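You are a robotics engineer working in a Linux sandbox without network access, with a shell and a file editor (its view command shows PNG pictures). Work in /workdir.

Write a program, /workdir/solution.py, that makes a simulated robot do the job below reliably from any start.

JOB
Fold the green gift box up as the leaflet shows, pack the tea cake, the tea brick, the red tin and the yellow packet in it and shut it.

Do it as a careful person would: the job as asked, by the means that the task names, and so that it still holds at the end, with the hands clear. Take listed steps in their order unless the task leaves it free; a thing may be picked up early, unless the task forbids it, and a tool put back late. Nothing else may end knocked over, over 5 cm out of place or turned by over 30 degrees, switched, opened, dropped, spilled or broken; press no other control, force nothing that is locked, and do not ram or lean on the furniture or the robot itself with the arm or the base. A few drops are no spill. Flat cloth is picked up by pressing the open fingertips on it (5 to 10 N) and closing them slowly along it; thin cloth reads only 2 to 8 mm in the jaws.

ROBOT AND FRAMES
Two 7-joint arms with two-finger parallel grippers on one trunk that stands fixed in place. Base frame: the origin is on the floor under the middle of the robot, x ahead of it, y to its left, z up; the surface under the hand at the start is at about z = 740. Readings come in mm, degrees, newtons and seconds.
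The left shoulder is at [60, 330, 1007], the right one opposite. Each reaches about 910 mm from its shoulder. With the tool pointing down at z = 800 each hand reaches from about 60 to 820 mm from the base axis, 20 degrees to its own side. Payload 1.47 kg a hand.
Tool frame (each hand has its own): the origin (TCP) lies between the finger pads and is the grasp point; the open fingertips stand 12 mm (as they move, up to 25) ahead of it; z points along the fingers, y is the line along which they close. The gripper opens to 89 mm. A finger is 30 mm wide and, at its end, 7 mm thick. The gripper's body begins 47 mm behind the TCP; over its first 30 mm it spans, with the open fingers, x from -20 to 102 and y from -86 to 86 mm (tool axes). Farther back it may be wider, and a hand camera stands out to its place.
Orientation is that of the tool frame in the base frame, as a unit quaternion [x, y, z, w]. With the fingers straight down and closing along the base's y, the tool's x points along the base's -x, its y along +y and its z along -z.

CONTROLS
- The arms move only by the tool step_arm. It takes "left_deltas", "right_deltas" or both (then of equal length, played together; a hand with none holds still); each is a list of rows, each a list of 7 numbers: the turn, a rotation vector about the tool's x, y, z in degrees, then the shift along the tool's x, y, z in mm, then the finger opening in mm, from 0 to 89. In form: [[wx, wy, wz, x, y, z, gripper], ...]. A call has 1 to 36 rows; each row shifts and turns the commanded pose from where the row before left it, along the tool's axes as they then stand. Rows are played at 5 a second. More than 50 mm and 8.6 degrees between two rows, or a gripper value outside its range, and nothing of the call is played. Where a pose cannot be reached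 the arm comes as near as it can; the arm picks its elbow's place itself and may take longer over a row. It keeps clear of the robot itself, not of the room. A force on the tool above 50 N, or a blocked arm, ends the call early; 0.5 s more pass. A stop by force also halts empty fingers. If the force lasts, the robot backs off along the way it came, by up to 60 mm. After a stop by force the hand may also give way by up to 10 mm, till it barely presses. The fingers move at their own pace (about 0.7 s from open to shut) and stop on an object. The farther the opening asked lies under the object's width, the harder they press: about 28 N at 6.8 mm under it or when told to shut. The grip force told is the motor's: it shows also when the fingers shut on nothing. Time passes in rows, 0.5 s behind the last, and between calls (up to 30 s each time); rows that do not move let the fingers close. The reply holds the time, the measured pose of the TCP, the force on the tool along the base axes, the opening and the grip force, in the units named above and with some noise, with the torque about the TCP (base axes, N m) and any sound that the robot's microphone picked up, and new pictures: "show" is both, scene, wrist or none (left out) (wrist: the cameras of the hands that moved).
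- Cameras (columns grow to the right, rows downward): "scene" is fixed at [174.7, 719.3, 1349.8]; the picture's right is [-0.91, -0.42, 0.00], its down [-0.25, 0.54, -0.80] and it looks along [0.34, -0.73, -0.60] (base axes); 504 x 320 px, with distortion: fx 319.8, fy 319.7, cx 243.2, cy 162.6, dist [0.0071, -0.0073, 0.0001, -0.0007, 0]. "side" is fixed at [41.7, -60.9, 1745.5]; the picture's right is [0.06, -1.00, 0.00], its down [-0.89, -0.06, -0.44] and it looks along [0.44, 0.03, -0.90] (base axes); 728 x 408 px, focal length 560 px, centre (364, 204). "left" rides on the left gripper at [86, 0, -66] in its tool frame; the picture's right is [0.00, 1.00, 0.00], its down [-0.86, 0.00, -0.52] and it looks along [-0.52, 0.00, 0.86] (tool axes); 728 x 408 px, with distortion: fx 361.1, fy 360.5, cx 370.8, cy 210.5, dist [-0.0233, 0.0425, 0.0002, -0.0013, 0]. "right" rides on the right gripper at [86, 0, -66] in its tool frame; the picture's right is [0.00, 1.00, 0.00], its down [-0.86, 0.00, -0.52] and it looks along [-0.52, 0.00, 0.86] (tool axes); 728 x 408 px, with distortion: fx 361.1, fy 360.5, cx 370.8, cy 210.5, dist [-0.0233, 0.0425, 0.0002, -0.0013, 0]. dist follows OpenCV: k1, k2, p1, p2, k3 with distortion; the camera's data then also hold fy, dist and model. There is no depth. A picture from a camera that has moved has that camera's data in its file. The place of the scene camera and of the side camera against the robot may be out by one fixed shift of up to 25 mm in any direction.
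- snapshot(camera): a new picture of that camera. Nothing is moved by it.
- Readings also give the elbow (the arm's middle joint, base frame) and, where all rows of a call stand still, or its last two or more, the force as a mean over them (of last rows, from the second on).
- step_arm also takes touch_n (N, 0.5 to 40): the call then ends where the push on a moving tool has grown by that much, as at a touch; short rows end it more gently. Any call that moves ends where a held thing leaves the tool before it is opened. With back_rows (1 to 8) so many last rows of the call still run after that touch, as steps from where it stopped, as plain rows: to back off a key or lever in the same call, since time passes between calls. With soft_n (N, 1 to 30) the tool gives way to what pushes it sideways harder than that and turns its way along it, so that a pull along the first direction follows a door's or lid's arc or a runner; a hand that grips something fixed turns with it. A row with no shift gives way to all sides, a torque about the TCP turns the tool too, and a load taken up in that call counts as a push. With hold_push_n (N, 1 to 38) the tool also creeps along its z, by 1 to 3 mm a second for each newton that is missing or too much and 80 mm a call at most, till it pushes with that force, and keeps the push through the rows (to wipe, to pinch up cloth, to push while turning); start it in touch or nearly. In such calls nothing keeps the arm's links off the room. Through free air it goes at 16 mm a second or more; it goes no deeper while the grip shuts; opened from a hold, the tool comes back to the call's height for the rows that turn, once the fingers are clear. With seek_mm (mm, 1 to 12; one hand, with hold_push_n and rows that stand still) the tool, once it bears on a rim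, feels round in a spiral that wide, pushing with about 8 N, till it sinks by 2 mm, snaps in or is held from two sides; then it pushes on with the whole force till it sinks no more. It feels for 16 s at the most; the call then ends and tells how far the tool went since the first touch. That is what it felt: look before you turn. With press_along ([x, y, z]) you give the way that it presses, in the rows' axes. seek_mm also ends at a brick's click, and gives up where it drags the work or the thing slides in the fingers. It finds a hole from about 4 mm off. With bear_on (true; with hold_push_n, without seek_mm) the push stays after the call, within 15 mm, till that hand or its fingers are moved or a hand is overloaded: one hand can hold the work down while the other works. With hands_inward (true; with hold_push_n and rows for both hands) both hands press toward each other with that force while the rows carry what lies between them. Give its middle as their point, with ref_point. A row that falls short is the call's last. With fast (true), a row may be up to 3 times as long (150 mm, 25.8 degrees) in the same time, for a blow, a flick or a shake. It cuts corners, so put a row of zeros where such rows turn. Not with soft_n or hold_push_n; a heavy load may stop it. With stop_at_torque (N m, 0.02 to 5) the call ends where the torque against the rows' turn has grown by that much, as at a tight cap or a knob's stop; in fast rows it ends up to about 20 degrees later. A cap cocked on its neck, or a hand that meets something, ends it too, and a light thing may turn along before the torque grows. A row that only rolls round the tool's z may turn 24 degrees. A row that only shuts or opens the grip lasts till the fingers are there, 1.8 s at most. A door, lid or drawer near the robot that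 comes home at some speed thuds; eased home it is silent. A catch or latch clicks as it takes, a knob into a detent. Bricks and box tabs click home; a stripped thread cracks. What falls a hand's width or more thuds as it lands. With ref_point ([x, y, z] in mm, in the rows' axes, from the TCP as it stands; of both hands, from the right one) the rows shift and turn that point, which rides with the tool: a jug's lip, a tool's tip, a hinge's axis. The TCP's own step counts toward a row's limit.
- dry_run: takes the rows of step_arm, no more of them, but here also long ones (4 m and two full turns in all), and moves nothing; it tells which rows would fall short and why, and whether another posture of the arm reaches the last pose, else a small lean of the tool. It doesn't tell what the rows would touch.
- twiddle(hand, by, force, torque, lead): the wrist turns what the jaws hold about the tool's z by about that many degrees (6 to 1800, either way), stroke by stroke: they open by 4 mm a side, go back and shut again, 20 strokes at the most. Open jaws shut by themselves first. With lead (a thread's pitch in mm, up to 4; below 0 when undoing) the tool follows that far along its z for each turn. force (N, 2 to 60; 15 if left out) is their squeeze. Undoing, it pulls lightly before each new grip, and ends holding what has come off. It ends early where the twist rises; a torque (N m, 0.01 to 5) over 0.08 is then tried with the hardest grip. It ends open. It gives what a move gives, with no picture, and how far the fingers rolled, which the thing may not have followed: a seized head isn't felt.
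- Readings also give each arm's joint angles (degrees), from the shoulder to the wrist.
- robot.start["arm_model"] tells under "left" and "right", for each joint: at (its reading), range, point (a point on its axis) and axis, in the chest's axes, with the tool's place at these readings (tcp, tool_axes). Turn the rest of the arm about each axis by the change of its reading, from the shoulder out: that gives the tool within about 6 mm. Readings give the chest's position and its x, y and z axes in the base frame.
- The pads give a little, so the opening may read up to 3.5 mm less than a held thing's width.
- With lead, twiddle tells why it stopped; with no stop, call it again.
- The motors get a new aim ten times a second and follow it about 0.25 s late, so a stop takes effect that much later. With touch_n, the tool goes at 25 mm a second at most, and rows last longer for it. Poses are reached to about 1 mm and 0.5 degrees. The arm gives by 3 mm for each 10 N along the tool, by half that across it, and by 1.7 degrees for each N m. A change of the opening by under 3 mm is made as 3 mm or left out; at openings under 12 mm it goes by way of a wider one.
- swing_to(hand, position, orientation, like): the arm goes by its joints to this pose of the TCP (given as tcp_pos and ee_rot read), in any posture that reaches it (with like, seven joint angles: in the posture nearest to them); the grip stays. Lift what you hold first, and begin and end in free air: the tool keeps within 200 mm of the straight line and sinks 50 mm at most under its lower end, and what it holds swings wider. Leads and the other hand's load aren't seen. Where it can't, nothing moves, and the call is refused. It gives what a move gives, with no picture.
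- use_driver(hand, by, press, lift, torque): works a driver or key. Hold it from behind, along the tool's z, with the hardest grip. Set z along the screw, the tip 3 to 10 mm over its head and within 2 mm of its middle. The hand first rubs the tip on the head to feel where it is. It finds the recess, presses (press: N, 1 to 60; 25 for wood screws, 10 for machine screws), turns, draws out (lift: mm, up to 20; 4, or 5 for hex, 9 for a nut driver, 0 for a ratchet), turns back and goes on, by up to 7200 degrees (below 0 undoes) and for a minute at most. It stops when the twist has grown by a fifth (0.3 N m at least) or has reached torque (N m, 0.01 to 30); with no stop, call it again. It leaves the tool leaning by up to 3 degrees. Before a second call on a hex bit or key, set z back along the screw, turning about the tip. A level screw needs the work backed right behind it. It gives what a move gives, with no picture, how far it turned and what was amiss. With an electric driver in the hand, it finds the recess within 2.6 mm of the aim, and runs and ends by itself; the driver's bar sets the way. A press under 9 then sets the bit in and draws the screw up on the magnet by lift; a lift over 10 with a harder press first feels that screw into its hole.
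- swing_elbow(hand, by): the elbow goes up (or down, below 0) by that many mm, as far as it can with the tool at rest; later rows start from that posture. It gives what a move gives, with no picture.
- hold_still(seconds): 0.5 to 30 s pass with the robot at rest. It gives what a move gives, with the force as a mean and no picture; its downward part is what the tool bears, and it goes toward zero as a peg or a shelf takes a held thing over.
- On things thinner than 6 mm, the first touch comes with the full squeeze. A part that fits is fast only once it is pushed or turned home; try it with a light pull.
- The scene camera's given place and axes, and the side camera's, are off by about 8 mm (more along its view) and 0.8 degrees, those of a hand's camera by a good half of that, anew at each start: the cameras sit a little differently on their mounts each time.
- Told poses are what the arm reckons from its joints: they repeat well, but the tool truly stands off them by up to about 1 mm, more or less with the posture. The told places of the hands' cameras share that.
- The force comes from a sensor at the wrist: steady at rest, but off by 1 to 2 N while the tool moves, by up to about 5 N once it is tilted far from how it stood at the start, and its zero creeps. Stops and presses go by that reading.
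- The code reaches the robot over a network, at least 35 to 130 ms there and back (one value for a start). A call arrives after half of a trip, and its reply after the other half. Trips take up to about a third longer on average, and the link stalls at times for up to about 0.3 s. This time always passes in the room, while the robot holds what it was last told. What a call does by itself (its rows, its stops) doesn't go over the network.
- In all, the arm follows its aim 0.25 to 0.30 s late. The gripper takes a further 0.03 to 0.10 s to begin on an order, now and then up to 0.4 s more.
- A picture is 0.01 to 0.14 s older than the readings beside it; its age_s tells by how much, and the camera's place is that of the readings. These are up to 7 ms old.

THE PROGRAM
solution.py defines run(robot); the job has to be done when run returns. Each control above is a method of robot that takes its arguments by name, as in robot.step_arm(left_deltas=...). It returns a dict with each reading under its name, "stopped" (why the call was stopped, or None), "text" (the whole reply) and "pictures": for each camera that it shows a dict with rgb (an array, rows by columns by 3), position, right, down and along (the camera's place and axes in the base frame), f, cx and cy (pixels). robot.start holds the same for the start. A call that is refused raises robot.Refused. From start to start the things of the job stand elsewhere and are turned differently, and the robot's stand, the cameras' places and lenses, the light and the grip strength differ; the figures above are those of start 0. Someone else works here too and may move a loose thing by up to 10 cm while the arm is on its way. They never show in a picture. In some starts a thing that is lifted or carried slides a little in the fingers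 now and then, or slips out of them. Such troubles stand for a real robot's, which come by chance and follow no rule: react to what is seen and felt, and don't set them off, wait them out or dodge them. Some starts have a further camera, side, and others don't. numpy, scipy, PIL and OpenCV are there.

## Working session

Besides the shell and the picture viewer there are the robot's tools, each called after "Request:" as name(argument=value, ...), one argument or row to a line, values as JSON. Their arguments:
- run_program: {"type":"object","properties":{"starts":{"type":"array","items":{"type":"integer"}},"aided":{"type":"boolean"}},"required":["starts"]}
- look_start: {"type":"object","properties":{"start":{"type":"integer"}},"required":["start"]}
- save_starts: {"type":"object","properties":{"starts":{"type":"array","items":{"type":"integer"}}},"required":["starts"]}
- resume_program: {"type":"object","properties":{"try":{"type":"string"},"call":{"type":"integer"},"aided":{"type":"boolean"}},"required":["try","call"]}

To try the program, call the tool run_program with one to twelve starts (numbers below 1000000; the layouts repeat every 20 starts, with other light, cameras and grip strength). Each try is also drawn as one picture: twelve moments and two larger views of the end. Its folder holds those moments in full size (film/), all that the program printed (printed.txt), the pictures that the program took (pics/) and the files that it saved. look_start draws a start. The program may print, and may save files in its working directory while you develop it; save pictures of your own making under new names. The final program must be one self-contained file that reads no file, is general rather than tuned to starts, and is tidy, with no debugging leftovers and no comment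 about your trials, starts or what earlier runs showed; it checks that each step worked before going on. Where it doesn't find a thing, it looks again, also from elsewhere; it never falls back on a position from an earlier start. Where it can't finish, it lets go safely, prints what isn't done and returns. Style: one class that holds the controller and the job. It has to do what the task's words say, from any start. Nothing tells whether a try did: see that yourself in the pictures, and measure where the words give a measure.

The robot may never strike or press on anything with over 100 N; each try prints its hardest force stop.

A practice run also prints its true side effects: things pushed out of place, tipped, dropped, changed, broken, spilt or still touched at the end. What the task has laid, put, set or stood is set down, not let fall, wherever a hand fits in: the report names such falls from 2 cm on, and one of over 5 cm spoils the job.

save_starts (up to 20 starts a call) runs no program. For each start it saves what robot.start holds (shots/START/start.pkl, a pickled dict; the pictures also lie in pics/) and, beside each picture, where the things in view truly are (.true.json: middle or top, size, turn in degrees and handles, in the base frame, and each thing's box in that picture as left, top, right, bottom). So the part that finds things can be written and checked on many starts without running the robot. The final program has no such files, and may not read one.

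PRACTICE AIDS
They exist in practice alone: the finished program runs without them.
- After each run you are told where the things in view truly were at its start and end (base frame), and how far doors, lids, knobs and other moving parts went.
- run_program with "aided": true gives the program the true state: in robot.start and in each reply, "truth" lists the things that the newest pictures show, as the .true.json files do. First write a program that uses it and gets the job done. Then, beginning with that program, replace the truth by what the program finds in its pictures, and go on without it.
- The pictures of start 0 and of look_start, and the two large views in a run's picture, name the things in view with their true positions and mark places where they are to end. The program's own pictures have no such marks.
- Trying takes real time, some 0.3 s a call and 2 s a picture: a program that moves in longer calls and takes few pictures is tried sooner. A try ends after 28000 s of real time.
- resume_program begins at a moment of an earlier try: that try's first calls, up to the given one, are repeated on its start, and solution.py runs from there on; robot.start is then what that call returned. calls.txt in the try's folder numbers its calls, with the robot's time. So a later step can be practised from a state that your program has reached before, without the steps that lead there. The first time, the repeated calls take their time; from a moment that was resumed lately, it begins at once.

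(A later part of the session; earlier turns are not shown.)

```bash
cd /workdir && for r in 031 032 033 034 035 036 037 038; do echo "== $r"; cut -c1-220 runs/${r}_start*/printed.txt | head -30; done; cut -c1-150 runs/043_start44/calls.txt | awk 'NR>=205 && NR<=300'
```

```text
== 031
SEE  LFE=81.5 LS=69.8 RFE=82.7 box=(440.0, 85.0, 742.0, -177.0, 0)
pair 27 ('right', 24, 25, 38, (2, 0))
holding r [ 2.1 44.7  9.2] F[ 1.4 -1.  30.5] g62.8 box 440 85 741 -177 0
preload l [  -0.6 -150.4    3.5] F[-0.6 -8.   4.6] g58.0 FW=-0 WT=1 IW=-0 RS=77 LS=70 RFE=83 LFE=82 box 440 84 741 -177 0
first l [   1.3 -121.4   75.3] F[ 0.1 -0.  -0.1] g56.4 FW=1 WT=-0 IW=-0 RS=77 LS=70 RFE=83 LFE=82 box 439 84 741 -177 0
second l [ -0.2 -85.9  92. ] F[ 0.1 -0.1  0. ] g40.4 FW=1 WT=-0 IW=-0 RS=77 LS=70 RFE=83 LFE=82 box 439 84 741 -177 0
outside l [  -0.2 -201.1   43.2] F[-0.2 -0.3 -0.2] g44.4 FW=1 WT=-0 IW=-0 RS=77 LS=70 RFE=83 LFE=82 box 440 84 741 -177 0
up l [   0.3 -110.4   86.1] F[ 0.1 -0.1 -0.3] g44.4 FW=1 WT=-0 IW=-0 RS=77 LS=70 RFE=83 LFE=82 box 440 84 741 -177 0
roll l [  0.1 -82.   77.3] F[-0.2  0.  -0.3] g44.4 FW=1 WT=-0 IW=-0 RS=77 LS=70 RFE=83 LFE=82 box 440 84 741 -177 0
roll l [ -0.2 -68.6  55.8] F[-0.2  0.  -0.2] g44.4 FW=1 WT=-0 IW=-0 RS=77 LS=70 RFE=83 LFE=82 box 440 84 741 -177 0
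roll l [  0.3 -65.2  39.3] F[-0.  -0.1 -0.5] g35.2 FW=1 WT=-0 IW=-0 RS=77 LS=70 RFE=83 LFE=82 box 440 84 741 -177 0
roll l [  0.2 -68.5  26.4] F[-0.2  0.1 -0.3] g29.2 FW=1 WT=-0 IW=-0 RS=77 LS=70 RFE=83 LFE=81 box 440 84 741 -177 0
roll l [  0.1 -73.5  16.8] F[-0.2  0.1 -0.5] g18.4 FW=1 WT=-0 IW=-0 RS=77 LS=70 RFE=83 LFE=81 box 440 84 741 -177 0
roll l [  0.4 -78.   13.3] F[ 0.2 -0.  -0.5] g10.0 FW=1 WT=-0 IW=-0 RS=77 LS=70 RFE=83 LFE=81 box 440 84 741 -177 0
clamp l [  0.3 -78.   13.3] F[-0.1 -0.1 -0.4] g0.0 FW=1 WT=-0 IW=-0 RS=77 LS=70 RFE=83 LFE=81 box 440 84 741 -177 0
62.4
right_finger_force: 10.9
right_joint angles: [32.1, 24.4, 7.8, 126.0, 64.9, 23.3, 65.8]
right_elbow: [198.9, -234.9, 1251.9]
left joints allow a turn about the tool's z of: [250.0, -150.0]
chest position: [-0.5, 0.0, 1007.0]
chest axes: [[1.0, 0.0, 0.0005], [0.0, 1.0, 0.0], [-0.0005, 0.0, 1.0]]
open l [  0.3 -78.2  13.2] F[-0.2 -0.4 -0.4] g30.0 FW=1 WT=-0 IW=-0 RS=77 LS=70 RFE=83 LFE=81 box 440 84 741 -177 0
SEE  LFE=81.4 LS=69.8 RFE=82.6 box=(439.0, 84.0, 741.0, -177.0, 0)
== 032
SEE  LBE=81.8 LFE=81.5 LS=69.8 RBE=81.6 RFE=82.7 RS=76.7 box=(440.0, 84.0, 741.0, -177.0, 0)
down l [  -0.6 -161.     3.7] F[ 1.3 -0.3  5. ] g56.4 FW=-0 box 440 84 741 -177 0
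pre l [  -0.6 -150.5    3.2] F[ -1.8 -12.6   3. ] g58.8 FW=-0 box 440 84 741 -177 0
(0, 3.7, 16, -2) l [  -0.  -149.7    2.1] F[ -1.2 -11.7  -0.1] g58.4 FW=0 box 439 83 741 -176 0
    0.0 0.7 0.2
(0.5, 3.5, 16, 0) l [   0.2 -149.1    3.4] F[ -1.  -12.   -0.2] g58.4 FW=1 box 439 83 741 -176 0
    0.6 0.7 0.2
(1, 3, 16, 1) l [  -0.  -148.9    3.8] F[ -0.1 -11.4  -0.2] g58.4 FW=1 box 439 83 741 -176 0
    1.0 0.7 0.5
(2, 2, 16, 1) l [   0.2 -149.     5. ] F[  0.  -10.8   0. ] g58.4 FW=1 box 440 82 741 -176 0
    1.2 1.4 1.2
(3, 1, 16, 1) l [  -0.2 -148.5    6.3] F[  0.  -11.1   0.5] g58.4 FW=2 box 440 82 741 -176 0
    1.5 2.2 2.0
(4, 0, 16, 1) l [   0.  -148.4    8. ] F[ -0.7 -10.    0.3] g58.0 FW=2 box 440 82 741 -176 0
    2.0 2.9 2.6
(6, -1, 16, 2) l [  -0.3 -147.9   11. ] F[  0.2 -10.2   0.9] g58.0 FW=3 box 440 82 741 -176 0
    2.7 4.3 4.0
(10, -2, 16, 2) l [  -0.2 -146.6   17.1] F[-0.6 -8.7  1.3] g58.0 FW=4 box 440 82 741 -176 0
    4.1 7.0 6.6
(15, -2, 16, 2) l [  -0.2 -144.2   24.9] F[-1.1 -9.   1.5] g58.0 FW=7 box 440 82 741 -176 0
    6.9 9.2 8.6
== 033
SEE  LFE=81.5 LS=69.8 RFE=82.7 box=(440.0, 85.0, 742.0, -177.0, 0)
pair 27 ('right', 24, 25, 38, (2, 0))
holding r [ 2.1 44.4  9.4] F[ 2.  -1.5 30.6] g62.0 box 440 84 741 -177 0
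preload l [  -0.3 -149.6    3.3] F[ -2.1 -12.1   2.7] g58.4 FW=-0 WT=1 IW=-0 RS=77 LS=70 RFE=83 LFE=82 box 440 84 741 -177 0
first l [   0.5 -148.1    7.8] F[-0.8 -9.9  0.4] g58.0 FW=2 WT=3 IW=2 RS=77 LS=70 RFE=83 LFE=82 box 440 83 741 -176 0
first l [   2.4 -118.2   72.2] F[0.1 0.1 0. ] g56.4 FW=1 WT=-1 IW=-1 RS=77 LS=70 RFE=83 LFE=81 box 440 83 741 -176 0
second l [ -0.2 -85.7  87.8] F[ 0.1 -0.   0.1] g40.4 FW=1 WT=-1 IW=-1 RS=77 LS=70 RFE=83 LFE=81 box 440 83 741 -176 0
outside l [  -0.  -202.7   41. ] F[-0.  -0.1 -0.1] g44.4 FW=1 WT=-1 IW=-1 RS=77 LS=70 RFE=83 LFE=81 box 440 83 741 -176 0
up l [  0.1 -86.4  79.9] F[ 0.2 -0.3 -0.1] g44.4 FW=1 WT=-1 IW=-1 RS=77 LS=70 RFE=83 LFE=81 box 440 83 741 -176 0
roll l [ -0.2 -75.6  69.8] F[-0.  -0.4 -0.1] g44.4 FW=1 WT=-1 IW=-1 RS=77 LS=70 RFE=83 LFE=81 box 440 83 741 -176 0
roll l [ -0.1 -69.   54.2] F[-0.1 -0.1  0. ] g44.4 FW=1 WT=-1 IW=-1 RS=77 LS=70 RFE=83 LFE=81 box 440 83 741 -176 0
roll l [ -0.2 -66.   38.4] F[-0.  -0.2  0.1] g35.2 FW=1 WT=-1 IW=-1 RS=77 LS=70 RFE=83 LFE=81 box 440 83 741 -176 0
roll l [  0.  -68.5  24.7] F[-0.  -0.4 -0.1] g29.2 FW=1 WT=-1 IW=-1 RS=77 LS=70 RFE=83 LFE=81 box 440 83 741 -176 0
roll l [ -0.2 -74.6  15.9] F[-0.2 -0.2  0. ] g18.4 FW=1 WT=-1 IW=-1 RS=77 LS=70 RFE=83 LFE=81 box 440 83 741 -176 0
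roll l [  0.4 -78.8  12. ] F[-0.1 -0.2 -0.1] g10.4 FW=1 WT=-1 IW=-1 RS=77 LS=70 RFE=83 LFE=81 box 440 83 741 -176 0
clamp l [ -0.1 -78.9  12. ] F[-0.  -0.2 -0.1] g0.0 FW=1 WT=-1 IW=-1 RS=77 LS=70 RFE=83 LFE=81 box 440 83 741 -176 0
62.4
right_finger_force: 10.1
right_joint angles: [31.6, 24.4, 8.0, 126.1, 65.0, 23.4, 65.9]
right_elbow: [200.0, -235.0, 1252.1]
left joints allow a turn about the tool's z of: [250.0, -150.0]
chest position: [-0.6, 0.0, 1007.0]
chest axes: [[1.0, 0.0, 0.0005], [0.0, 1.0, 0.0], [-0.0005, 0.0, 1.0]]
open l [  0.1 -78.5  11.9] F[-0.  -0.3  0. ] g30.0 FW=1 WT=-1 IW=-1 RS=77 LS=70 RFE=83 LFE=81 box 440 83 741 -176 0
SEE  LFE=81.4 LS=69.8 RFE=82.6 box=(440.0, 83.0, 741.0, -176.0, 0)
== 034
SEE  LBE=81.8 LFE=81.5 LS=69.8 RBE=81.6 RFE=82.7 RS=76.7 box=(440.0, 84.0, 741.0, -177.0, 0)
(0, 3.7) tip [-179.8    0.3] edge [-181.5    2.1] F [-12.5   1. ] [-0.0, 0.6, -0.0] 84.0
(2, 2) tip [-179.     3.8] edge [-181.4    5.7] F [-11.2   0. ] [1.2, 1.3, 1.1] 83.0
(4, 1) tip [-178.5    7.3] edge [-181.1    9.3] F [-11.8   0.6] [1.6, 3.0, 2.8] 83.0
(7, 0) tip [-177.1   13.2] edge [-180.1   15.5] F [-10.7   1.1] [2.6, 5.7, 5.4] 83.0
(10, 0) tip [-175.9   18.3] edge [-179.    20.3] F [-10.2   1.2] [4.1, 7.1, 6.7] 83.0
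(13, 0) tip [-174.7   23.3] edge [-177.7   25.3] F [-9.8  1.5] [5.9, 8.3, 7.8] 83.0
(16, 1) tip [-173.1   27.8] edge [-176.    30.2] F [-8.6  1.2] [7.7, 9.6, 8.9] 83.0
(19, 2) tip [-170.9   32.6] edge [-174.3   34.5] F [-7.4  1.4] [9.5, 10.6, 9.7] 83.0
(22, 3) tip [-169.5   37.2] edge [-172.5   39. ] F [-6.4  0.8] [11.9, 11.1, 10.1] 83.0
(25, 4) tip [-167.1   41.6] edge [-170.7   42.6] F [-5.1  0.4] [13.6, 11.8, 10.7] 82.0
(28, 5) tip [-162.    45.2] edge [-181.5    1.7] F [ 0.1 -0.2] [0.7, -0.6, -0.6] 82.0
(32, 6) tip [-159.2   51.2] edge [-181.5    1.7] F [-0.2  0. ] [0.7, -0.6, -0.6] 83.0
(36, 7) tip [-156.    55.7] edge [-181.5    1.7] F [ 0.1 -0.2] [0.7, -0.6, -0.6] 83.0
(40, 8) tip [-151.6   61.1] edge [-181.5    1.7] F [-0.  -0.2] [0.7, -0.6, -0.6] 83.0
(45, 10) tip [-146.8   66.7] edge [-181.5    1.7] F [-0.1  0. ] [0.7, -0.6, -0.6] 83.0
== 035
SEE  LFE=81.5 LS=69.8 RFE=82.7 box=(440.0, 85.0, 742.0, -177.0, 0)
pair 27 ('right', 24, 25, 38, (2, 0))
holding r [ 2.  44.6  9.1] F[ 2.1 -1.6 33.8] g63.2 box 440 84 741 -177 0
preload l [   0.6 -149.8    3.4] F[ -1.4 -11.1   2.3] g58.4 FW=-0 WT=1 IW=-0 RS=77 LS=70 RFE=83 LFE=82 box 440 84 741 -177 0
first l [   0.8 -147.6    5.9] F[  0.4 -14.3   0.7] g58.8 FW=1 WT=3 IW=3 RS=77 LS=70 RFE=83 LFE=82 box 440 83 741 -177 0
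first l [   0.8 -142.8   21.8] F[ -1.  -13.3   2.3] g58.8 FW=0 WT=12 IW=12 RS=77 LS=70 RFE=83 LFE=82 box 440 82 741 -176 0
first l [   1.2 -137.3   38. ] F[ -1.1 -10.9   3.6] g58.4 FW=-0 WT=23 IW=16 RS=77 LS=70 RFE=83 LFE=82 box 440 82 741 -176 0
first l [   1.3 -134.1   47.1] F[ -1.5 -10.    4.9] g58.4 FW=-0 WT=29 IW=17 RS=77 LS=70 RFE=83 LFE=82 box 440 82 741 -176 0
free l [  -0.3 -166.9   10.3] F[0.  0.1 0. ] g40.4 FW=0 WT=10 IW=4 RS=77 LS=70 RFE=83 LFE=82 box 440 82 741 -176 0
second l [   0.1 -153.    16.1] F[ 1.5 -3.8  0. ] g40.8 FW=1 WT=13 IW=5 RS=77 LS=70 RFE=83 LFE=82 box 440 82 741 -176 0
second l [  -0.1 -136.9   45.7] F[ 0.3 -5.   1.1] g41.2 FW=9 WT=28 IW=15 RS=77 LS=70 RFE=83 LFE=82 box 440 82 741 -176 0
second l [ -0.4 -84.7  81.4] F[-0.2 -2.5  1. ] g40.8 FW=41 WT=48 IW=15 RS=77 LS=70 RFE=83 LFE=81 box 440 82 741 -176 0
outside l [   0.4 -208.6   30.7] F[-0.2  0.  -0.4] g44.4 FW=16 WT=21 IW=4 RS=77 LS=70 RFE=83 LFE=81 box 440 82 741 -176 0
up l [ -0.4 -86.7  80.5] F[ 0.2 -1.7  0.1] g44.0 FW=85 WT=37 IW=10 RS=77 LS=70 RFE=90 LFE=93 box 440 82 741 -176 0
roll l [ -1.4 -74.5  72.4] F[-0.1 -0.8  3.3] g44.4 FW=92 WT=41 IW=12 RS=78 LS=72 RFE=101 LFE=106 box 440 82 741 -176 0
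roll l [ -1.7 -66.7  59.6] F[1.  0.7 6.9] g44.8 FW=92 WT=56 IW=17 RS=81 LS=79 RFE=107 LFE=113 box 440 82 741 -176 0
roll l [ -1.7 -63.3  43. ] F[0.7 0.8 5.7] g35.6 FW=91 WT=87 IW=18 RS=90 LS=92 RFE=98 LFE=104 box 440 82 741 -176 0
CUT [] stopped in row 4 (left hand): the held thing left the tool; the commanded pose is now the measured one
roll l [ -1.6 -66.7  27.2] F[-1.   1.6  4.5] g28.4 FW=90 WT=98 IW=40 RS=90 LS=90 RFE=90 LFE=90 box 440 82 741 -176 0
roll l [ -1.7 -70.3  21.6] F[ 4.   4.6 13.5] g20.8 FW=90 WT=98 IW=59 RS=90 LS=90 RFE=90 LFE=90 box 440 83 741 -176 0
roll l [ -2.2 -71.7  21.8] F[ 6.9  7.1 21. ] g19.6 FW=89 WT=97 IW=62 RS=90 LS=90 RFE=90 LFE=90 box 440 83 741 -177 0
clamp l [ -2.4 -72.1  22.2] F[ 6.2  6.5 21.3] g19.6 FW=89 WT=96 IW=63 RS=90 LS=90 RFE=90 LFE=90 box 441 83 741 -177 0
open l [ -1.9 -75.4  14.9] F[0.4 4.2 5.9] g31.2 FW=89 WT=96 IW=63 RS=90 LS=90 RFE=90 LFE=90 box 440 83 741 -177 0
SEE  FW=51.1 IW=34.5 LFE=81.5 LS=79.2 RFE=82.8 RS=83.5 WT=55.7 box=(439.0, 91.0, 741.0, -175.0, 0)
== 036
SEE  FW=90.8 IW=17.8 LBE=81.8 LFE=103.5 LS=91.6 RBE=81.5 RFE=97.9 RS=90.1 WT=87.0 box=(440.0, 82.0, 741.0, -176.0, 0)
CUT [] stopped in row 7 (left hand): the held thing left the tool; the commanded pose is now the measured one
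roll l [ -0.9 -70.   22.5] F[0.6 0.3 4. ] g25.6 FW=90 WT=98 IW=50 RS=90 LS=90 RFE=90 LFE=90 box 440 82 741 -176 0
[  0.  -70.4  21. ] 25.368817353166747
close l [ -1.1 -72.8  22. ] F[0.5 1.6 3.2] g20.4 FW=90 WT=97 IW=60 RS=90 LS=90 RFE=90 LFE=90 box 440 82 741 -176 0
[]
close l [ -1.4 -74.8  22.4] F[0.7 2.7 1.7] g19.2 FW=89 WT=97 IW=62 RS=90 LS=90 RFE=90 LFE=90 box 440 83 741 -176 0
[]
close l [ -0.5 -76.5  23. ] F[0.3 3.3 0.1] g18.8 FW=89 WT=94 IW=66 RS=90 LS=90 RFE=90 LFE=90 box 440 84 742 -176 0
[]
close l [ -1.  -76.9  23.2] F[0.7 3.7 0.8] g18.8 FW=89 WT=93 IW=67 RS=90 LS=90 RFE=90 LFE=90 box 440 85 742 -176 0
[]
close l [ -1.  -76.8  22.9] F[ 4.4 -0.3 10.8] g18.4 FW=89 WT=93 IW=68 RS=90 LS=90 RFE=90 LFE=90 box 440 85 741 -176 0
[]
open l [ -1.4 -77.4  19.4] F[-0.6  2.3  2. ] g30.4 FW=88 WT=89 IW=65 RS=89 LS=89 RFE=90 LFE=90 box 440 85 741 -176 0
SEE  FW=51.0 IW=37.6 LFE=81.5 LS=78.9 RFE=82.8 RS=83.3 WT=55.1 box=(438.0, 87.0, 741.0, -175.0, 0)
== 037
SEE  FW=90.8 IW=17.8 LBE=81.8 LFE=103.5 LS=91.6 RBE=81.5 RFE=97.9 RS=90.1 WT=87.0 box=(440.0, 82.0, 741.0, -176.0, 0)
CUT [] stopped in row 9 (left hand): the held thing left the tool; the commanded pose is now the measured one
CUT [] stopped in row 3 (left hand): the held thing left the tool; the commanded pose is now the measured one
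roll l [ -0.5 -68.   10.8] F[-0.9  0.9  1.8] g30.0 FW=90 WT=98 IW=53 RS=90 LS=90 RFE=90 LFE=90 box 440 82 741 -176 0
[  0.  -67.8   9.8] 30.54717353302685
close l [ -0.1 -69.6   8.7] F[ 0.4 -0.   4.4] g26.8 FW=90 WT=98 IW=58 RS=90 LS=90 RFE=90 LFE=90 box 440 82 741 -176 0
close l [ -0.4 -71.4   8.9] F[1.9 2.3 6. ] g24.0 FW=89 WT=94 IW=65 RS=90 LS=90 RFE=90 LFE=90 box 440 82 741 -176 0
close l [ -0.7 -74.1   8.7] F[0.2 3.2 5.3] g19.6 FW=89 WT=82 IW=84 RS=89 LS=89 RFE=90 LFE=90 box 440 83 741 -176 0
close l [ -1.  -78.4   9.1] F[0.4 0.6 7. ] g9.2 FW=90 WT=73 IW=107 RS=88 LS=88 RFE=90 LFE=90 box 440 82 741 -176 0
close l [ -1.  -78.4   9.1] F[ 2.  -2.5 11.3] g9.2 FW=90 WT=73 IW=107 RS=88 LS=88 RFE=90 LFE=90 box 440 82 741 -176 0
open l [ -0.  -78.9   3.8] F[0.2 0.1 0.2] g30.4 FW=90 WT=76 IW=102 RS=88 LS=88 RFE=90 LFE=90 box 440 83 741 -176 0
SEE  FW=89.5 IW=101.8 LFE=89.6 LS=88.6 RFE=89.6 WT=77.2 box=(440.0, 83.0, 741.0, -176.0, 0)
== 038
SEE  FW=89.5 IW=101.8 LFE=89.6 LS=88.6 RFE=89.6 WT=77.2 box=(440.0, 83.0, 741.0, -176.0, 0)
pair 9 ('right', 19, 14, 12, (0, 0))
preload r [ 95.6 220.    2.4] F[11.9 -0.7  2.9] g49.2 l [-96.4 220.3   2.6] F[-13.8  -2.1   5.7] g50.0 RW=-0 LW=-0 box 440 82 741 -176 0
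first r [ 85.6 220.9  31.1] F[14.4  2.7  6.2] g54.0 l [-82.9 220.   29.9] F[-14.4  -1.    6. ] g54.0 RW=42 LW=38 box 436 81 741 -175 0
second r [ 55.9 219.8  23.7] F[4.3 0.6 2.5] g17.6 l [-53.4 220.6  22.9] F[-4.   1.5  2.5] g17.2 RW=134 LW=140 box 438 82 741 -175 0
held r [ 55.6 219.6  23.5] F[4.  0.1 1.7] g17.6 l [-52.7 220.4  22.2] F[-3.4  0.8  2.3] g17.2 RW=135 LW=142 box 437 82 741 -175 0
free r [ 83.7 219.3  68.4] F[ 0.6 -0.  -0.2] g30.0 l [-83.4 219.8  67.3] F[ 0.1 -0.4  0.2] g29.6 RW=80 LW=85 box 440 83 741 -176 0
SEE  FW=89.5 IW=99.6 LFE=89.6 LS=88.7 LW=84.7 RFE=89.6 RW=80.5 WT=79.4 box=(440.0, 83.0, 741.0, -176.0, 0)
pair 26 ('left', 23, 24, 39, (2, 0))
holding l [  3.  169.1   9.4] F[ 1.8 -4.6 35.8] g63.2 box 440 83 742 -176 0
preload r [ -0.8 294.8   2.4] F[-0.5 15.2  4.4] g50.8 FLAP=-0 box 440 83 742 -176 0
first r [  0.2 281.1  33.7] F[-0.4 12.6  6.7] g54.4 FLAP=46 box 441 83 742 -176 0
second r [  0.7 252.9  23.9] F[0.1 4.1 0.6] g17.2 FLAP=136 box 441 83 742 -176 0
held r [  0.6 252.6  23.6] F[-0.2  3.1  0.7] g17.2 FLAP=137 box 441 83 742 -176 0
free r [ -0.2 283.4  69.5] F[-0.5  0.  -0.3] g29.6 FLAP=82 box 441 83 742 -176 0
SEE  FLAP=81.9 FW=89.5 IW=99.4 LFE=89.6 LS=88.7 LW=84.6 RFE=89.6 RW=80.4 WT=79.6 box=(440.0, 83.0, 742.0, -176.0, 0)
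205 534.9 s step_arm
206 535.0 s snapshot
207 536.6 s step_arm
208 539.4 s step_arm
209 545.0 s swing_to
210 546.6 s step_arm
211 546.7 s snapshot
212 548.2 s step_arm
213 552.4 s step_arm
214 552.5 s snapshot
215 559.1 s hold_still
216 562.9 s step_arm
217 565.5 s step_arm
218 569.8 s step_arm
219 569.9 s snapshot
220 576.4 s hold_still
221 579.5 s step_arm
222 581.7 s step_arm
223 582.8 s step_arm
224 587.7 s swing_to
225 589.1 s step_arm
226 590.4 s step_arm
227 595.6 s swing_to
228 597.0 s step_arm
229 597.1 s snapshot
230 597.2 s snapshot
231 609.4 s swing_to
232 610.5 s swing_to
233 612.1 s step_arm
234 612.1 s snapshot
235 613.7 s step_arm
236 616.8 s step_arm
237 621.2 s swing_to
238 623.6 s step_arm
239 623.7 s snapshot
240 625.6 s step_arm
241 627.2 s step_arm
242 627.3 s snapshot
243 631.5 s step_arm
244 631.6 s snapshot
245 633.6 s step_arm
246 637.7 s step_arm
247 637.8 s snapshot
248 640.6 s step_arm
249 640.7 s snapshot
250 644.7 s step_arm
251 650.0 s step_arm
252 650.0 s snapshot
253 652.7 s step_arm
254 652.7 s snapshot
255 654.1 s step_arm
256 654.9 s step_arm
257 655.9 s step_arm
258 657.5 s step_arm
259 658.6 s step_arm
260 663.9 s swing_to
261 665.3 s step_arm
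262 666.5 s step_arm
263 670.3 s swing_to
264 675.5 s swing_to
265 676.9 s step_arm
266 677.0 s snapshot
267 677.1 s snapshot
268 690.2 s swing_to
269 691.9 s step_arm
270 691.9 s snapshot
271 693.4 s step_arm
272 696.1 s step_arm
273 700.3 s swing_to
274 702.7 s step_arm
275 702.8 s snapshot
276 704.7 s step_arm
277 706.4 s step_arm
278 706.4 s snapshot
279 710.7 s step_arm
280 710.8 s snapshot
281 712.8 s step_arm
282 716.8 s step_arm
283 716.9 s snapshot
284 719.8 s step_arm
285 719.9 s snapshot
286 724.0 s step_arm
287 729.7 s step_arm
288 729.8 s snapshot
289 732.5 s step_arm
290 732.5 s snapshot
291 733.9 s step_arm
292 735.2 s step_arm
293 736.4 s step_arm
294 738.0 s step_arm
295 739.1 s step_arm
296 744.5 s swing_to
297 746.0 s step_arm
298 747.3 s step_arm
299 751.2 s swing_to
300 756.3 s swing_to
```

```bash
cd /workdir && ls runs/043_start44 runs/043_start44/film && ls runs/043_start44/pics | sed -n 60,120p | tr '\n' ' '; ls w; ls shots/0
```

```text
runs/043_start44:
calls.txt
film
film.png
pics
printed.txt
solution.py

runs/043_start44/film:
00_0s.png
01_32s.png
02_82s.png
03_104s.png
04_130s.png
05_163s.png
06_249s.png
07_345s.png
08_436s.png
09_545s.png
10_730s.png
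11_877s.png
149_left.png 150_right.json 150_right.png 154_right.json 154_right.png 160_left.json 160_left.png 163_side.json 163_side.png 165_side.json 165_side.png 170_side.json 170_side.png 183_left.json 183_left.png 184_right.json 184_right.png 187_left.json 187_left.png 193_right.json 193_right.png 196_side.json 196_side.png 202_side.json 202_side.png 214_left.json 214_left.png 215_right.json 215_right.png 218_left.json 218_left.png 224_right.json 224_right.png 227_side.json 227_side.png 239_left.json 239_left.png 240_right.json 240_right.png 243_right.json 243_right.png 249_left.json 249_left.png 252_side.json 252_side.png 257_side.json 257_side.png 268_left.json 268_left.png 269_right.json 269_right.png 274_right.json 274_right.png 279_left.json 279_left.png 282_side.json 282_side.png 284_side.json 284_side.png 287_side.json 287_side.png a.png
avg.pkl
b.png
c.png
cal.pkl
cal2.pkl
data.py
e1.py
e10.py
e11.py
e12.py
e13.py
e14.py
e15.py
e16.py
e17.py
e18.py
e19.py
e2.py
e20.py
e21.py
e22.py
e3.py
e4.py
e5.py
e6.py
e7.py
e8.py
e9.py
edges.pkl
fake.py
fitc.py
full.py
kin0.py
leaflets.pkl
lefts.png
lib0.py
lib1.py
o1.txt
o2.txt
r1.py
r2.py
r3.py
rights.png
scenes.png
sides.png
v1.py
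v2.py
v3.py
v4.py
v5.py
views.pkl
vis.py
pics
start.pkl
```

```bash
cd /workdir && ls runs/043_start44/pics | sed -n 120,160p | tr '\n' ' '; python3 -c "
from PIL import Image
import glob
fs=[f'runs/043_start44/pics/{n}.png' for n in ('282_side','284_side','287_side')]
import os
al=sorted(glob.glob('runs/043_start44/pics/*_side.png'))
i=al.index('runs/043_start44/pics/282_side.png')
print(al[i-2:i+10])
"
```

```text
287_side.png 289_side.json 289_side.png 293_side.json 293_side.png 295_side.json 295_side.png 307_left.json 307_left.png 308_right.json 308_right.png 312_right.json 312_right.png 317_left.json 317_left.png 320_side.json 320_side.png 322_side.json 322_side.png 325_side.json 325_side.png 327_side.json 327_side.png 331_side.json 331_side.png 333_side.json 333_side.png 345_left.json 345_left.png 346_right.json 346_right.png 350_right.json 350_right.png 355_left.json 355_left.png 358_side.json 358_side.png 360_side.json 360_side.png 363_side.json 363_side.png ['runs/043_start44/pics/252_side.png', 'runs/043_start44/pics/257_side.png', 'runs/043_start44/pics/282_side.png', 'runs/043_start44/pics/284_side.png', 'runs/043_start44/pics/287_side.png', 'runs/043_start44/pics/289_side.png', 'runs/043_start44/pics/293_side.png', 'runs/043_start44/pics/295_side.png', 'runs/043_start44/pics/320_side.png', 'runs/043_start44/pics/322_side.png', 'runs/043_start44/pics/325_side.png', 'runs/043_start44/pics/327_side.png']
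```

```bash
cd /workdir && cat > w/mont.py <<'E'
import sys
from PIL import Image, ImageDraw
# usage: mont.py out cols scale x0 y0 x1 y1 files...
out,cols,scale=sys.argv[1],int(sys.argv[2]),float(sys.argv[3]); box=tuple(map(int,sys.argv[4:8])); fs=sys.argv[8:]
ims=[]
for f in fs:
    im=Image.open(f).convert('RGB')
    if box[2]: im=im.crop(box)
    im=im.resize((int(im.width*scale),int(im.height*scale)),Image.LANCZOS); ImageDraw.Draw(im).text((3,3),f.split('/')[-1],fill=(255,255,0)); ims.append(im)
w,h=max(i.width for i in ims),max(i.height for i in ims)
M=Image.new('RGB',(w*cols,h*((len(ims)+cols-1)//cols)))
for k,im in enumerate(ims): M.paste(im,(k%cols*w,k//cols*h))
M.save(out)
E
P=runs/043_start44/pics; python3 w/mont.py w/a.png 3 2 220 90 480 310 $P/282_side.png $P/284_side.png $P/287_side.png $P/289_side.png $P/293_side.png $P/295_side.png; python3 w/mont.py w/b.png 2 1 0 0 0 0 $P/268_left.png $P/269_right.png $P/307_left.png $P/308_right.png
```

```text
(no output)
```

View /workdir/w/a.png

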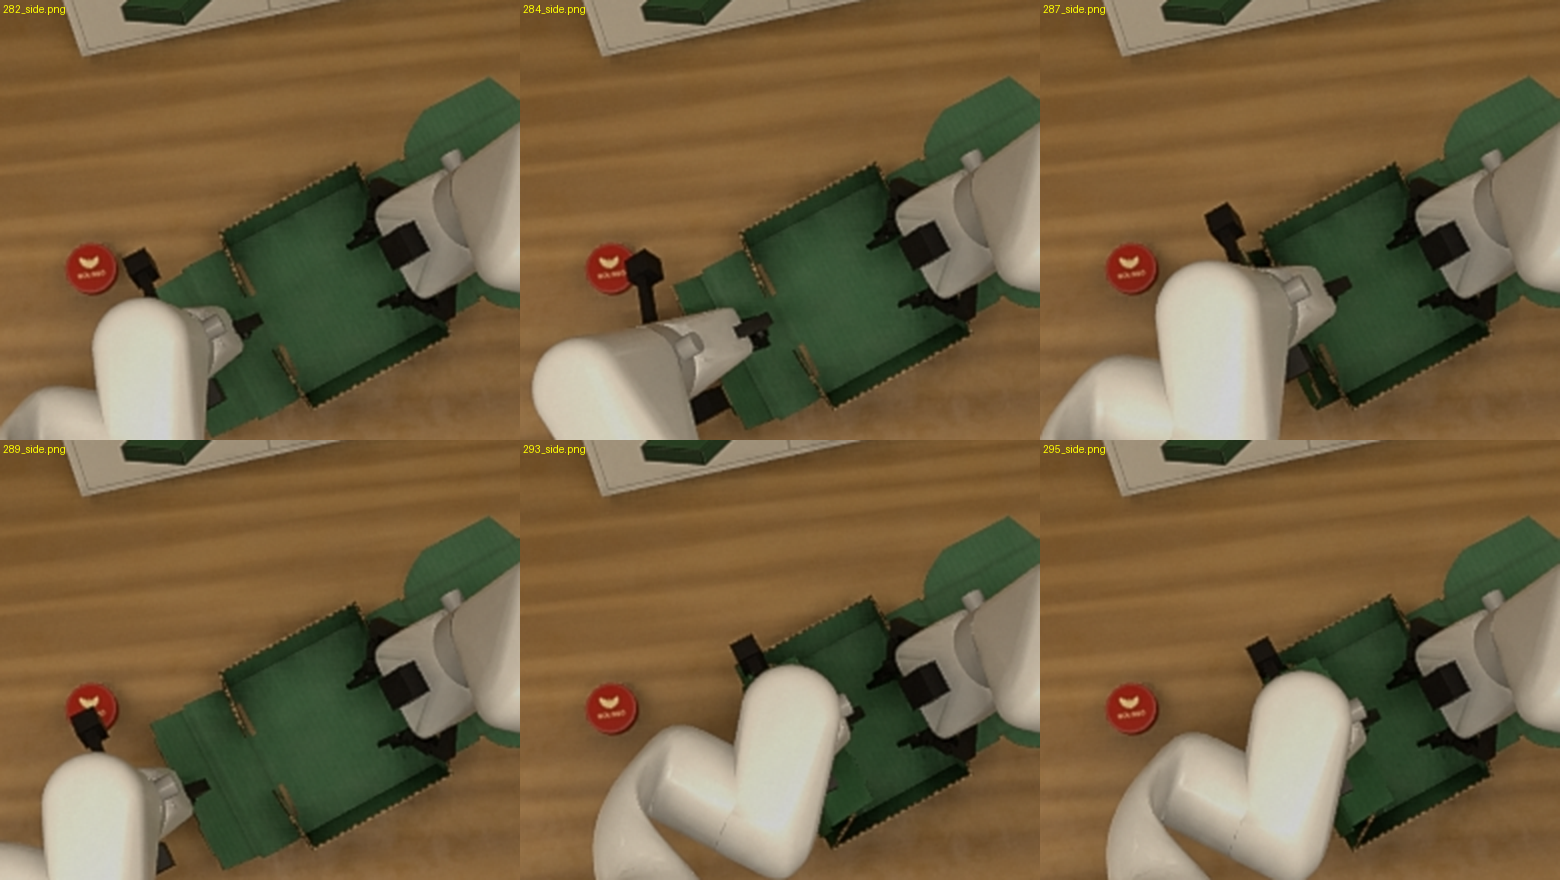

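View /workdir/w/b.png

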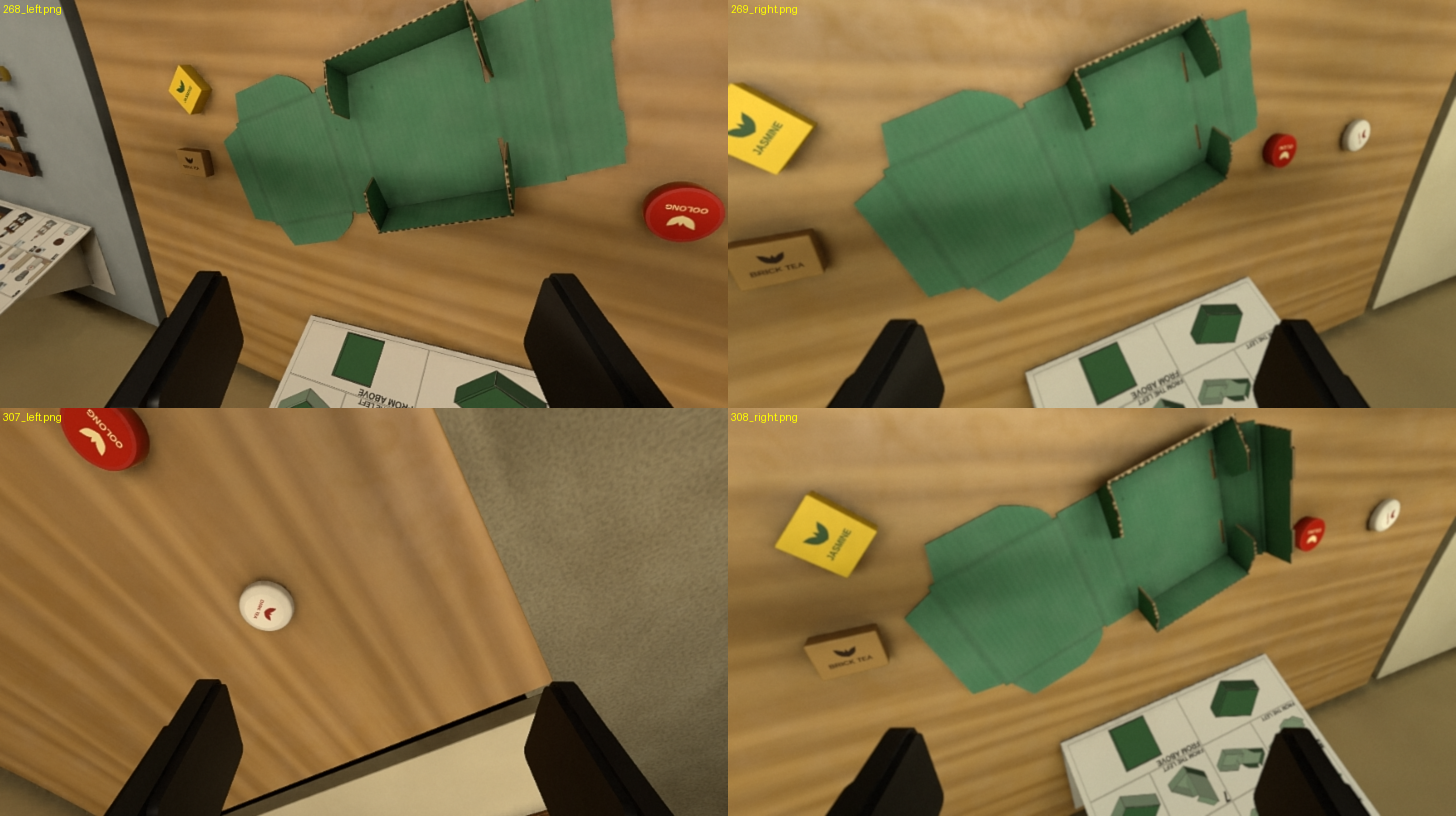

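```bash
cd /workdir && P=runs/043_start44/pics; python3 w/mont.py w/a.png 2 5 290 160 440 290 $P/293_side.png $P/295_side.png $P/331_side.png $P/333_side.png; python3 - <<'E'
import json,glob
print(open('/workdir/runs/043_start44/pics/293_side.json').read()[:600])
E
ls runs/043_start44/pics/*true* 2>/dev/null | head -3
```

```text
{"position": [404.1, 48.2, 1803.7], "right": [-0.1345, -0.9909, 0.0], "down": [-0.972, 0.132, -0.1944], "along": [0.1927, -0.0262, -0.9809], "f": 515.1, "cx": 364.0, "cy": 204.0, "age_s": 0.031}
```

View /workdir/w/a.png

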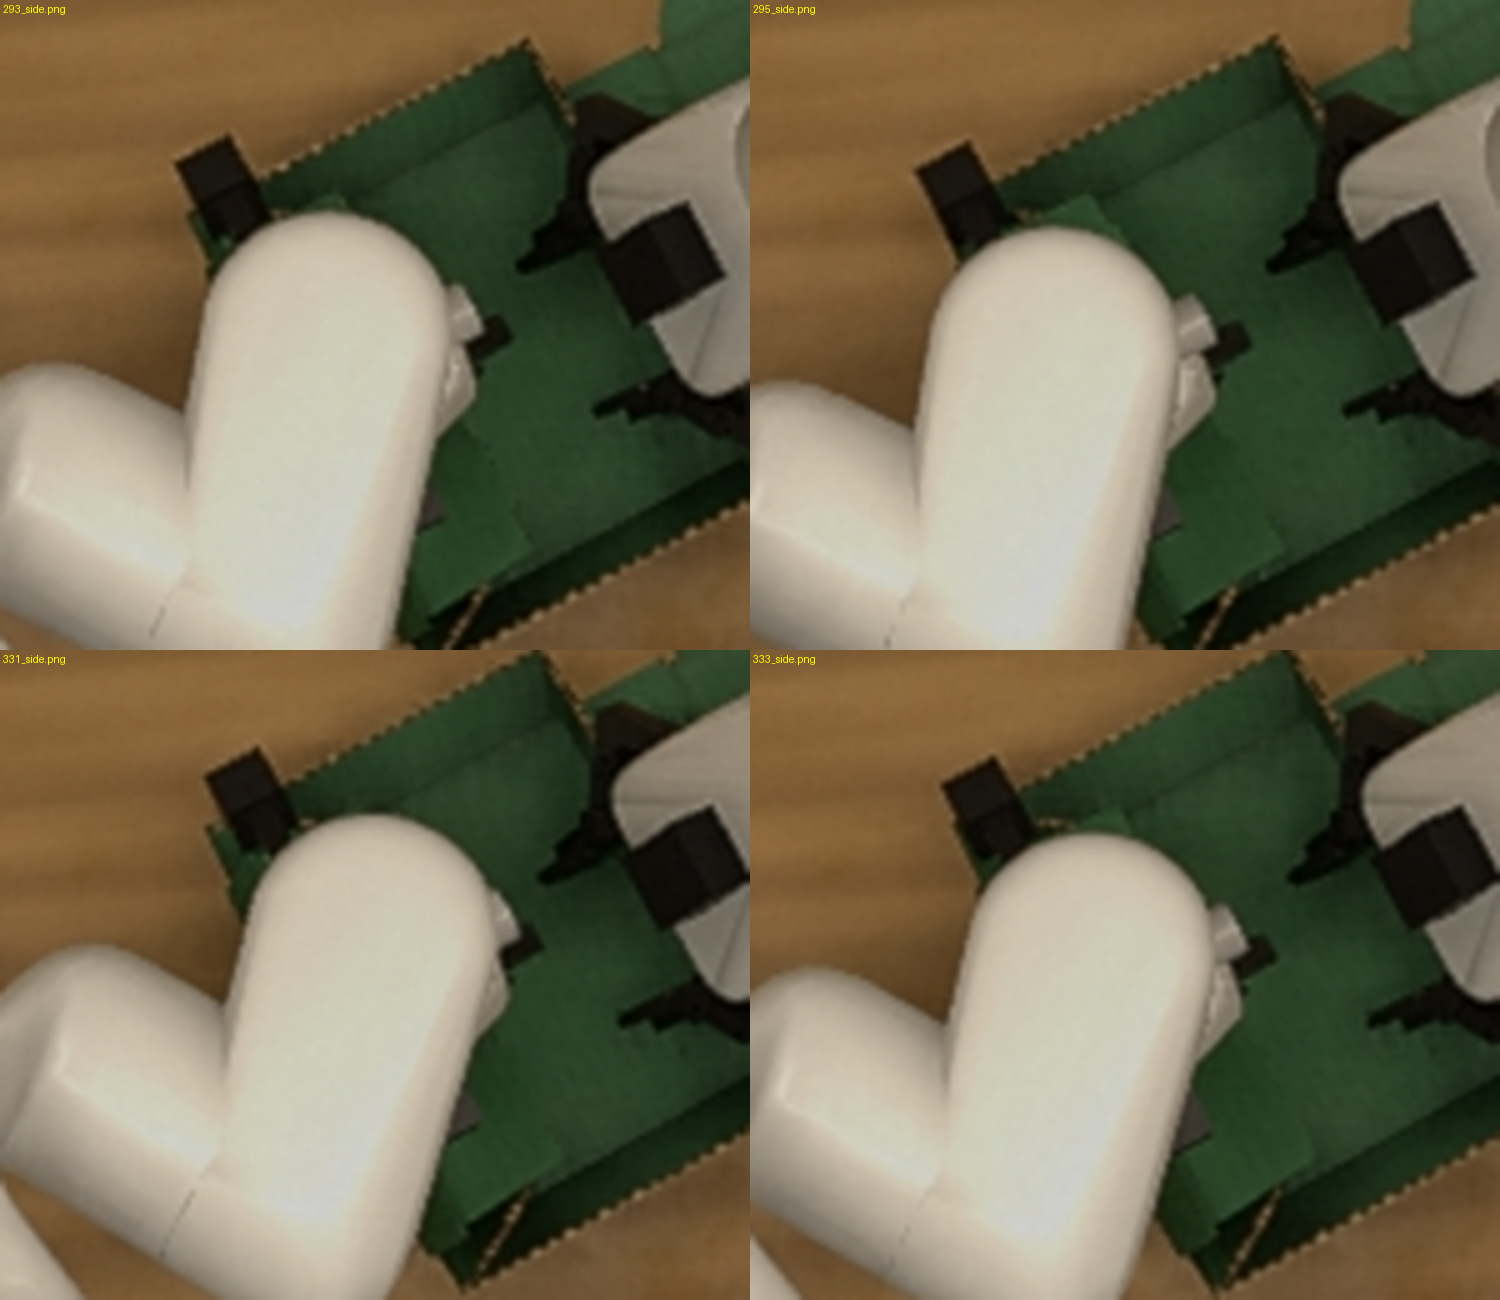

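```bash
cd /workdir && ls pics | head; ls w/*.png; ls runs/003_start0 runs/003_start0/pics | head -30; for r in 018 019 020 021 022 023 024 025 027 028 029 030; do echo "== $r"; grep -iE "held|free|hold|SEE|open|over" runs/${r}_start0/printed.txt | cut -c1-200 | head -14; done
```

```text
w/a.png
w/b.png
w/c.png
w/lefts.png
w/rights.png
w/scenes.png
w/sides.png
runs/003_start0:
calls.txt
film
film.png
g0.pkl
g1.pkl
g1_20.pkl
g1_45.pkl
g1_89.pkl
pics
printed.txt
solution.py
st.pkl

runs/003_start0/pics:
000_left.json
000_left.png
000_right.json
000_right.png
000_scene.json
000_scene.png
000_side.json
000_side.png
004_left.json
004_left.png
006_left.json
006_left.png
011_left.json
011_left.png
015_left.json
== 018
== 019
== 020
CUT [] stopped in row 3 (right hand): the held thing left the tool; the commanded pose is now the measured one
open l [100.6   0.3  43.8] F[-0.1  0.5  0. ] g24.8 RS=13.2 (448.0, 84.0, 742.0, -178.0, 0)
open l [93.5  0.6 45. ] F[0.  0.2 0.3] g24.8 RS=13.2 (448.0, 84.0, 742.0, -178.0, 0)
open r [-87.7  -1.7  45.6] F[-0.2 -0.3  0.5] g24.8 LS=24.4 (417.0, 83.0, 742.0, -178.0, 0)
== 021
open l [103.1  -0.2  51.9] F[-0.2  0.2 -0.1] g24.8 RS=2.6 (460.0, 83.0, 742.0, -177.0, 0)
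open l [93.8  0.5 53.8] F[-0.1 -0.1 -0.1] g24.8 RS=2.6 (460.0, 83.0, 742.0, -177.0, 0)
CUT [] stopped in row 9 (left hand): the held thing left the tool; the commanded pose is now the measured one
open l [-88.8   0.1  44.3] F[ 0.2 -0.   0.1] g24.8 LS=15.3 (410.0, 81.0, 742.0, -177.0, 0)
== 022
== 023
over r [76.2 -0.2 32.6] F[0.1 0.1 0.2] g0.0 RS=-0.1 (441.0, 84.0, 742.0, -176.0, 0)
open r [94.8 -0.3 78. ] F[ 0.3 -0.1 -0.1] g30.0 RS=-0.1 (441.0, 84.0, 742.0, -176.0, 0)
over l [-73.3  -0.3  31.9] F[ 0.1  0.6 -0.8] g0.0 LS=-0.2 (432.0, 81.0, 742.0, -176.0, 0)
open l [-86.9  -0.2  79.1] F[ 0.2  0.2 -0.7] g30.0 LS=-0.2 (432.0, 81.0, 742.0, -176.0, 0)
== 024
over r [76.1 -0.1 32.9] F[ 0.6 -0.2  0. ] g0.0 RS=34.4 (428.0, 144.0, 741.0, -165.0, 0)
open r [94.8  0.1 78.3] F[ 0.1  0.1 -0.2] g30.0 RS=34.4 (428.0, 144.0, 741.0, -165.0, 0)
over l [-73.1  -0.2  31.4] F[-0.2  0.8 -1.3] g0.0 LS=36.8 (407.0, 137.0, 742.0, -164.0, 0)
open l [-86.7  -0.4  79.2] F[-0.5  0.1 -0.4] g30.0 LS=36.8 (407.0, 137.0, 742.0, -164.0, 0)
== 025
over r [81.8 -0.5 30.5] F[1.2 0.9 4.6] g3.2 RS=99.3 (443.0, 85.0, 741.0, -177.0, 0)
open r [125.4  -0.3  69.4] F[0.3 0.1 0.1] g40.0 RS=50.3 (446.0, 84.0, 741.0, -177.0, 0)
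over r [73.5 -1.  26.9] F[0.4 1.  2.5] g2.8 RS=119.5 (445.0, 85.0, 741.0, -177.0, 0)
open r [118.1  -0.2  72.3] F[0.  0.3 0.3] g40.0 RS=61.4 (447.0, 84.0, 741.0, -177.0, 0)
over r [66.6  0.1 22. ] F[0.6 0.1 2.5] g3.2 RS=134.4 (447.0, 84.0, 741.0, -177.0, 0)
open r [106.5   0.1  76.2] F[ 0.1 -0.4  0. ] g40.0 RS=71.2 (449.0, 85.0, 741.0, -177.0, 0)
over l [-73.5   0.7  28.6] F[-0.4  0.   5.4] g2.8 LS=120.0 (452.0, 85.0, 741.0, -177.0, 0)
open l [-118.3   -0.2   72.4] F[ 0.   0.1 -0.5] g40.0 LS=67.4 (449.0, 85.0, 741.0, -177.0, 0)
SEE  LS=67.4 RS=70.6 box=(449.0, 85.0, 741.0, -177.0, 0)
== 027
over r [68.3 -1.8 31.9] F[ 0.5 -0.8  7.4] g3.2 RS=122.7 (442.0, 85.0, 741.0, -177.0, 0)
open r [68.2 -1.3 31.2] F[-0.8 -0.9  6.5] g2.8 RS=123.6 (442.0, 85.0, 741.0, -177.0, 0)
    see(b,setbox=True,quiet=True); b.crease(f,b.ang[f.name],o)
== 028
SEE  LS=36.4 RS=38.2 box=(443.0, 84.0, 742.0, -177.0, 0)
== 029
== 030
held r [53.2  0.2 32.7] F[4.6 0.5 3.7] g17.6 l [-52.    0.5  29.4] F[-3.6 -1.   1.8] g17.2 RS=139.4 LS=132.7 (439.0, 84.0, 741.0, -177.0, 0)
free r [90.7 -0.3 76.3] F[-0.1 -0.2 -0.1] g30.4 l [-90.9  -0.6  76.4] F[ 0.3 -0.5  0. ] g29.6 RS=83.1 LS=78.8 (440.0, 84.0, 742.0, -177.0, 0)
SEE  LS=78.8 box=(440.0, 84.0, 742.0, -177.0, 0)
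holding l [   1.5 -104.3    9.9] F[ 1.7  1.6 23.2] g62.0 (440.0, 84.0, 741.0, -177.0, 0)
over r [56.9 58.8 22.8] F[-0.4  0.3 -0.2] g0.0 RBE=140.3 RS=79.9 (440.0, 84.0, 742.0, -177.0, 0)
open r [ 60.4 104.5  78. ] F[-0.  -0.2 -0.1] g0.0 RBE=81.6 RS=78.3 (440.0, 85.0, 742.0, -177.0, 0)
over r [-59.2  58.7  25.3] F[-0.1  0.6  0. ] g0.0 LBE=139.9 LS=73.6 (440.0, 85.0, 742.0, -177.0, 0)
open r [-62.  104.6  79.5] F[ 0.2  0.1 -0.5] g0.0 LBE=81.9 LS=72.6 (440.0, 85.0, 742.0, -177.0, 0)
CUT [] stopped in row 4 (left hand): the held thing left the tool; the commanded pose is now the measured one
SEE  LS=72.6 box=(439.0, 85.0, 742.0, -177.0, 0)
holding r [  1.7 105.2   9.5] F[ 2.6 -0.7 23.2] g62.0 (439.0, 85.0, 741.0, -177.0, 0)
over l [ 58.3 -58.8  25.3] F[-0.4 -1.1 -0.1] g0.0 RFE=141.2 RS=78.1 (440.0, 85.0, 741.0, -177.0, 0)
open l [  61.2 -104.5   79.7] F[ 0.1 -0.4 -0.2] g0.0 RFE=82.8 RS=76.7 (440.0, 85.0, 741.0, -177.0, 0)
over l [-62.5 -58.5  27.5] F[ 0.  -1.2 -0.1] g0.0 LFE=140.5 LS=70.0 (440.0, 85.0, 741.0, -177.0, 0)
```

View /workdir/start0/pics/000_side.png

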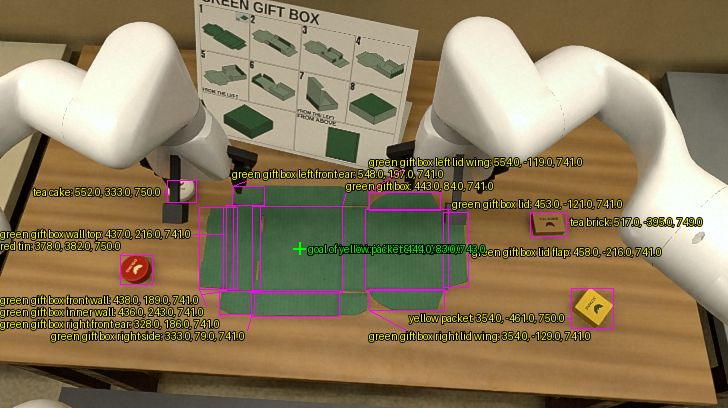

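```bash
cd /workdir && ls runs/00[1-4]_start0/pics/*.png | tr '\n' ' '; python3 w/mont.py w/a.png 4 0.5 0 0 0 0 $(ls runs/00[1-2]_start0/pics/*{left,right}.png | head -24)
```

```text
runs/002_start0/pics/000_left.png runs/002_start0/pics/000_right.png runs/002_start0/pics/000_scene.png runs/002_start0/pics/000_side.png runs/002_start0/pics/003_left.png runs/002_start0/pics/005_left.png runs/002_start0/pics/008_left.png runs/002_start0/pics/010_left.png runs/002_start0/pics/012_left.png runs/002_start0/pics/015_left.png runs/002_start0/pics/017_left.png runs/002_start0/pics/019_left.png runs/003_start0/pics/000_left.png runs/003_start0/pics/000_right.png runs/003_start0/pics/000_scene.png runs/003_start0/pics/000_side.png runs/003_start0/pics/004_left.png runs/003_start0/pics/006_left.png runs/003_start0/pics/011_left.png runs/003_start0/pics/015_left.png runs/003_start0/pics/020_left.png runs/004_start0/pics/000_left.png runs/004_start0/pics/000_right.png runs/004_start0/pics/000_scene.png runs/004_start0/pics/000_side.png runs/004_start0/pics/013_side.png runs/004_start0/pics/017_side.png runs/004_start0/pics/020_side.png runs/004_start0/pics/024_side.png runs/004_start0/pics/026_side.png runs/004_start0/pics/029_side.png 
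```

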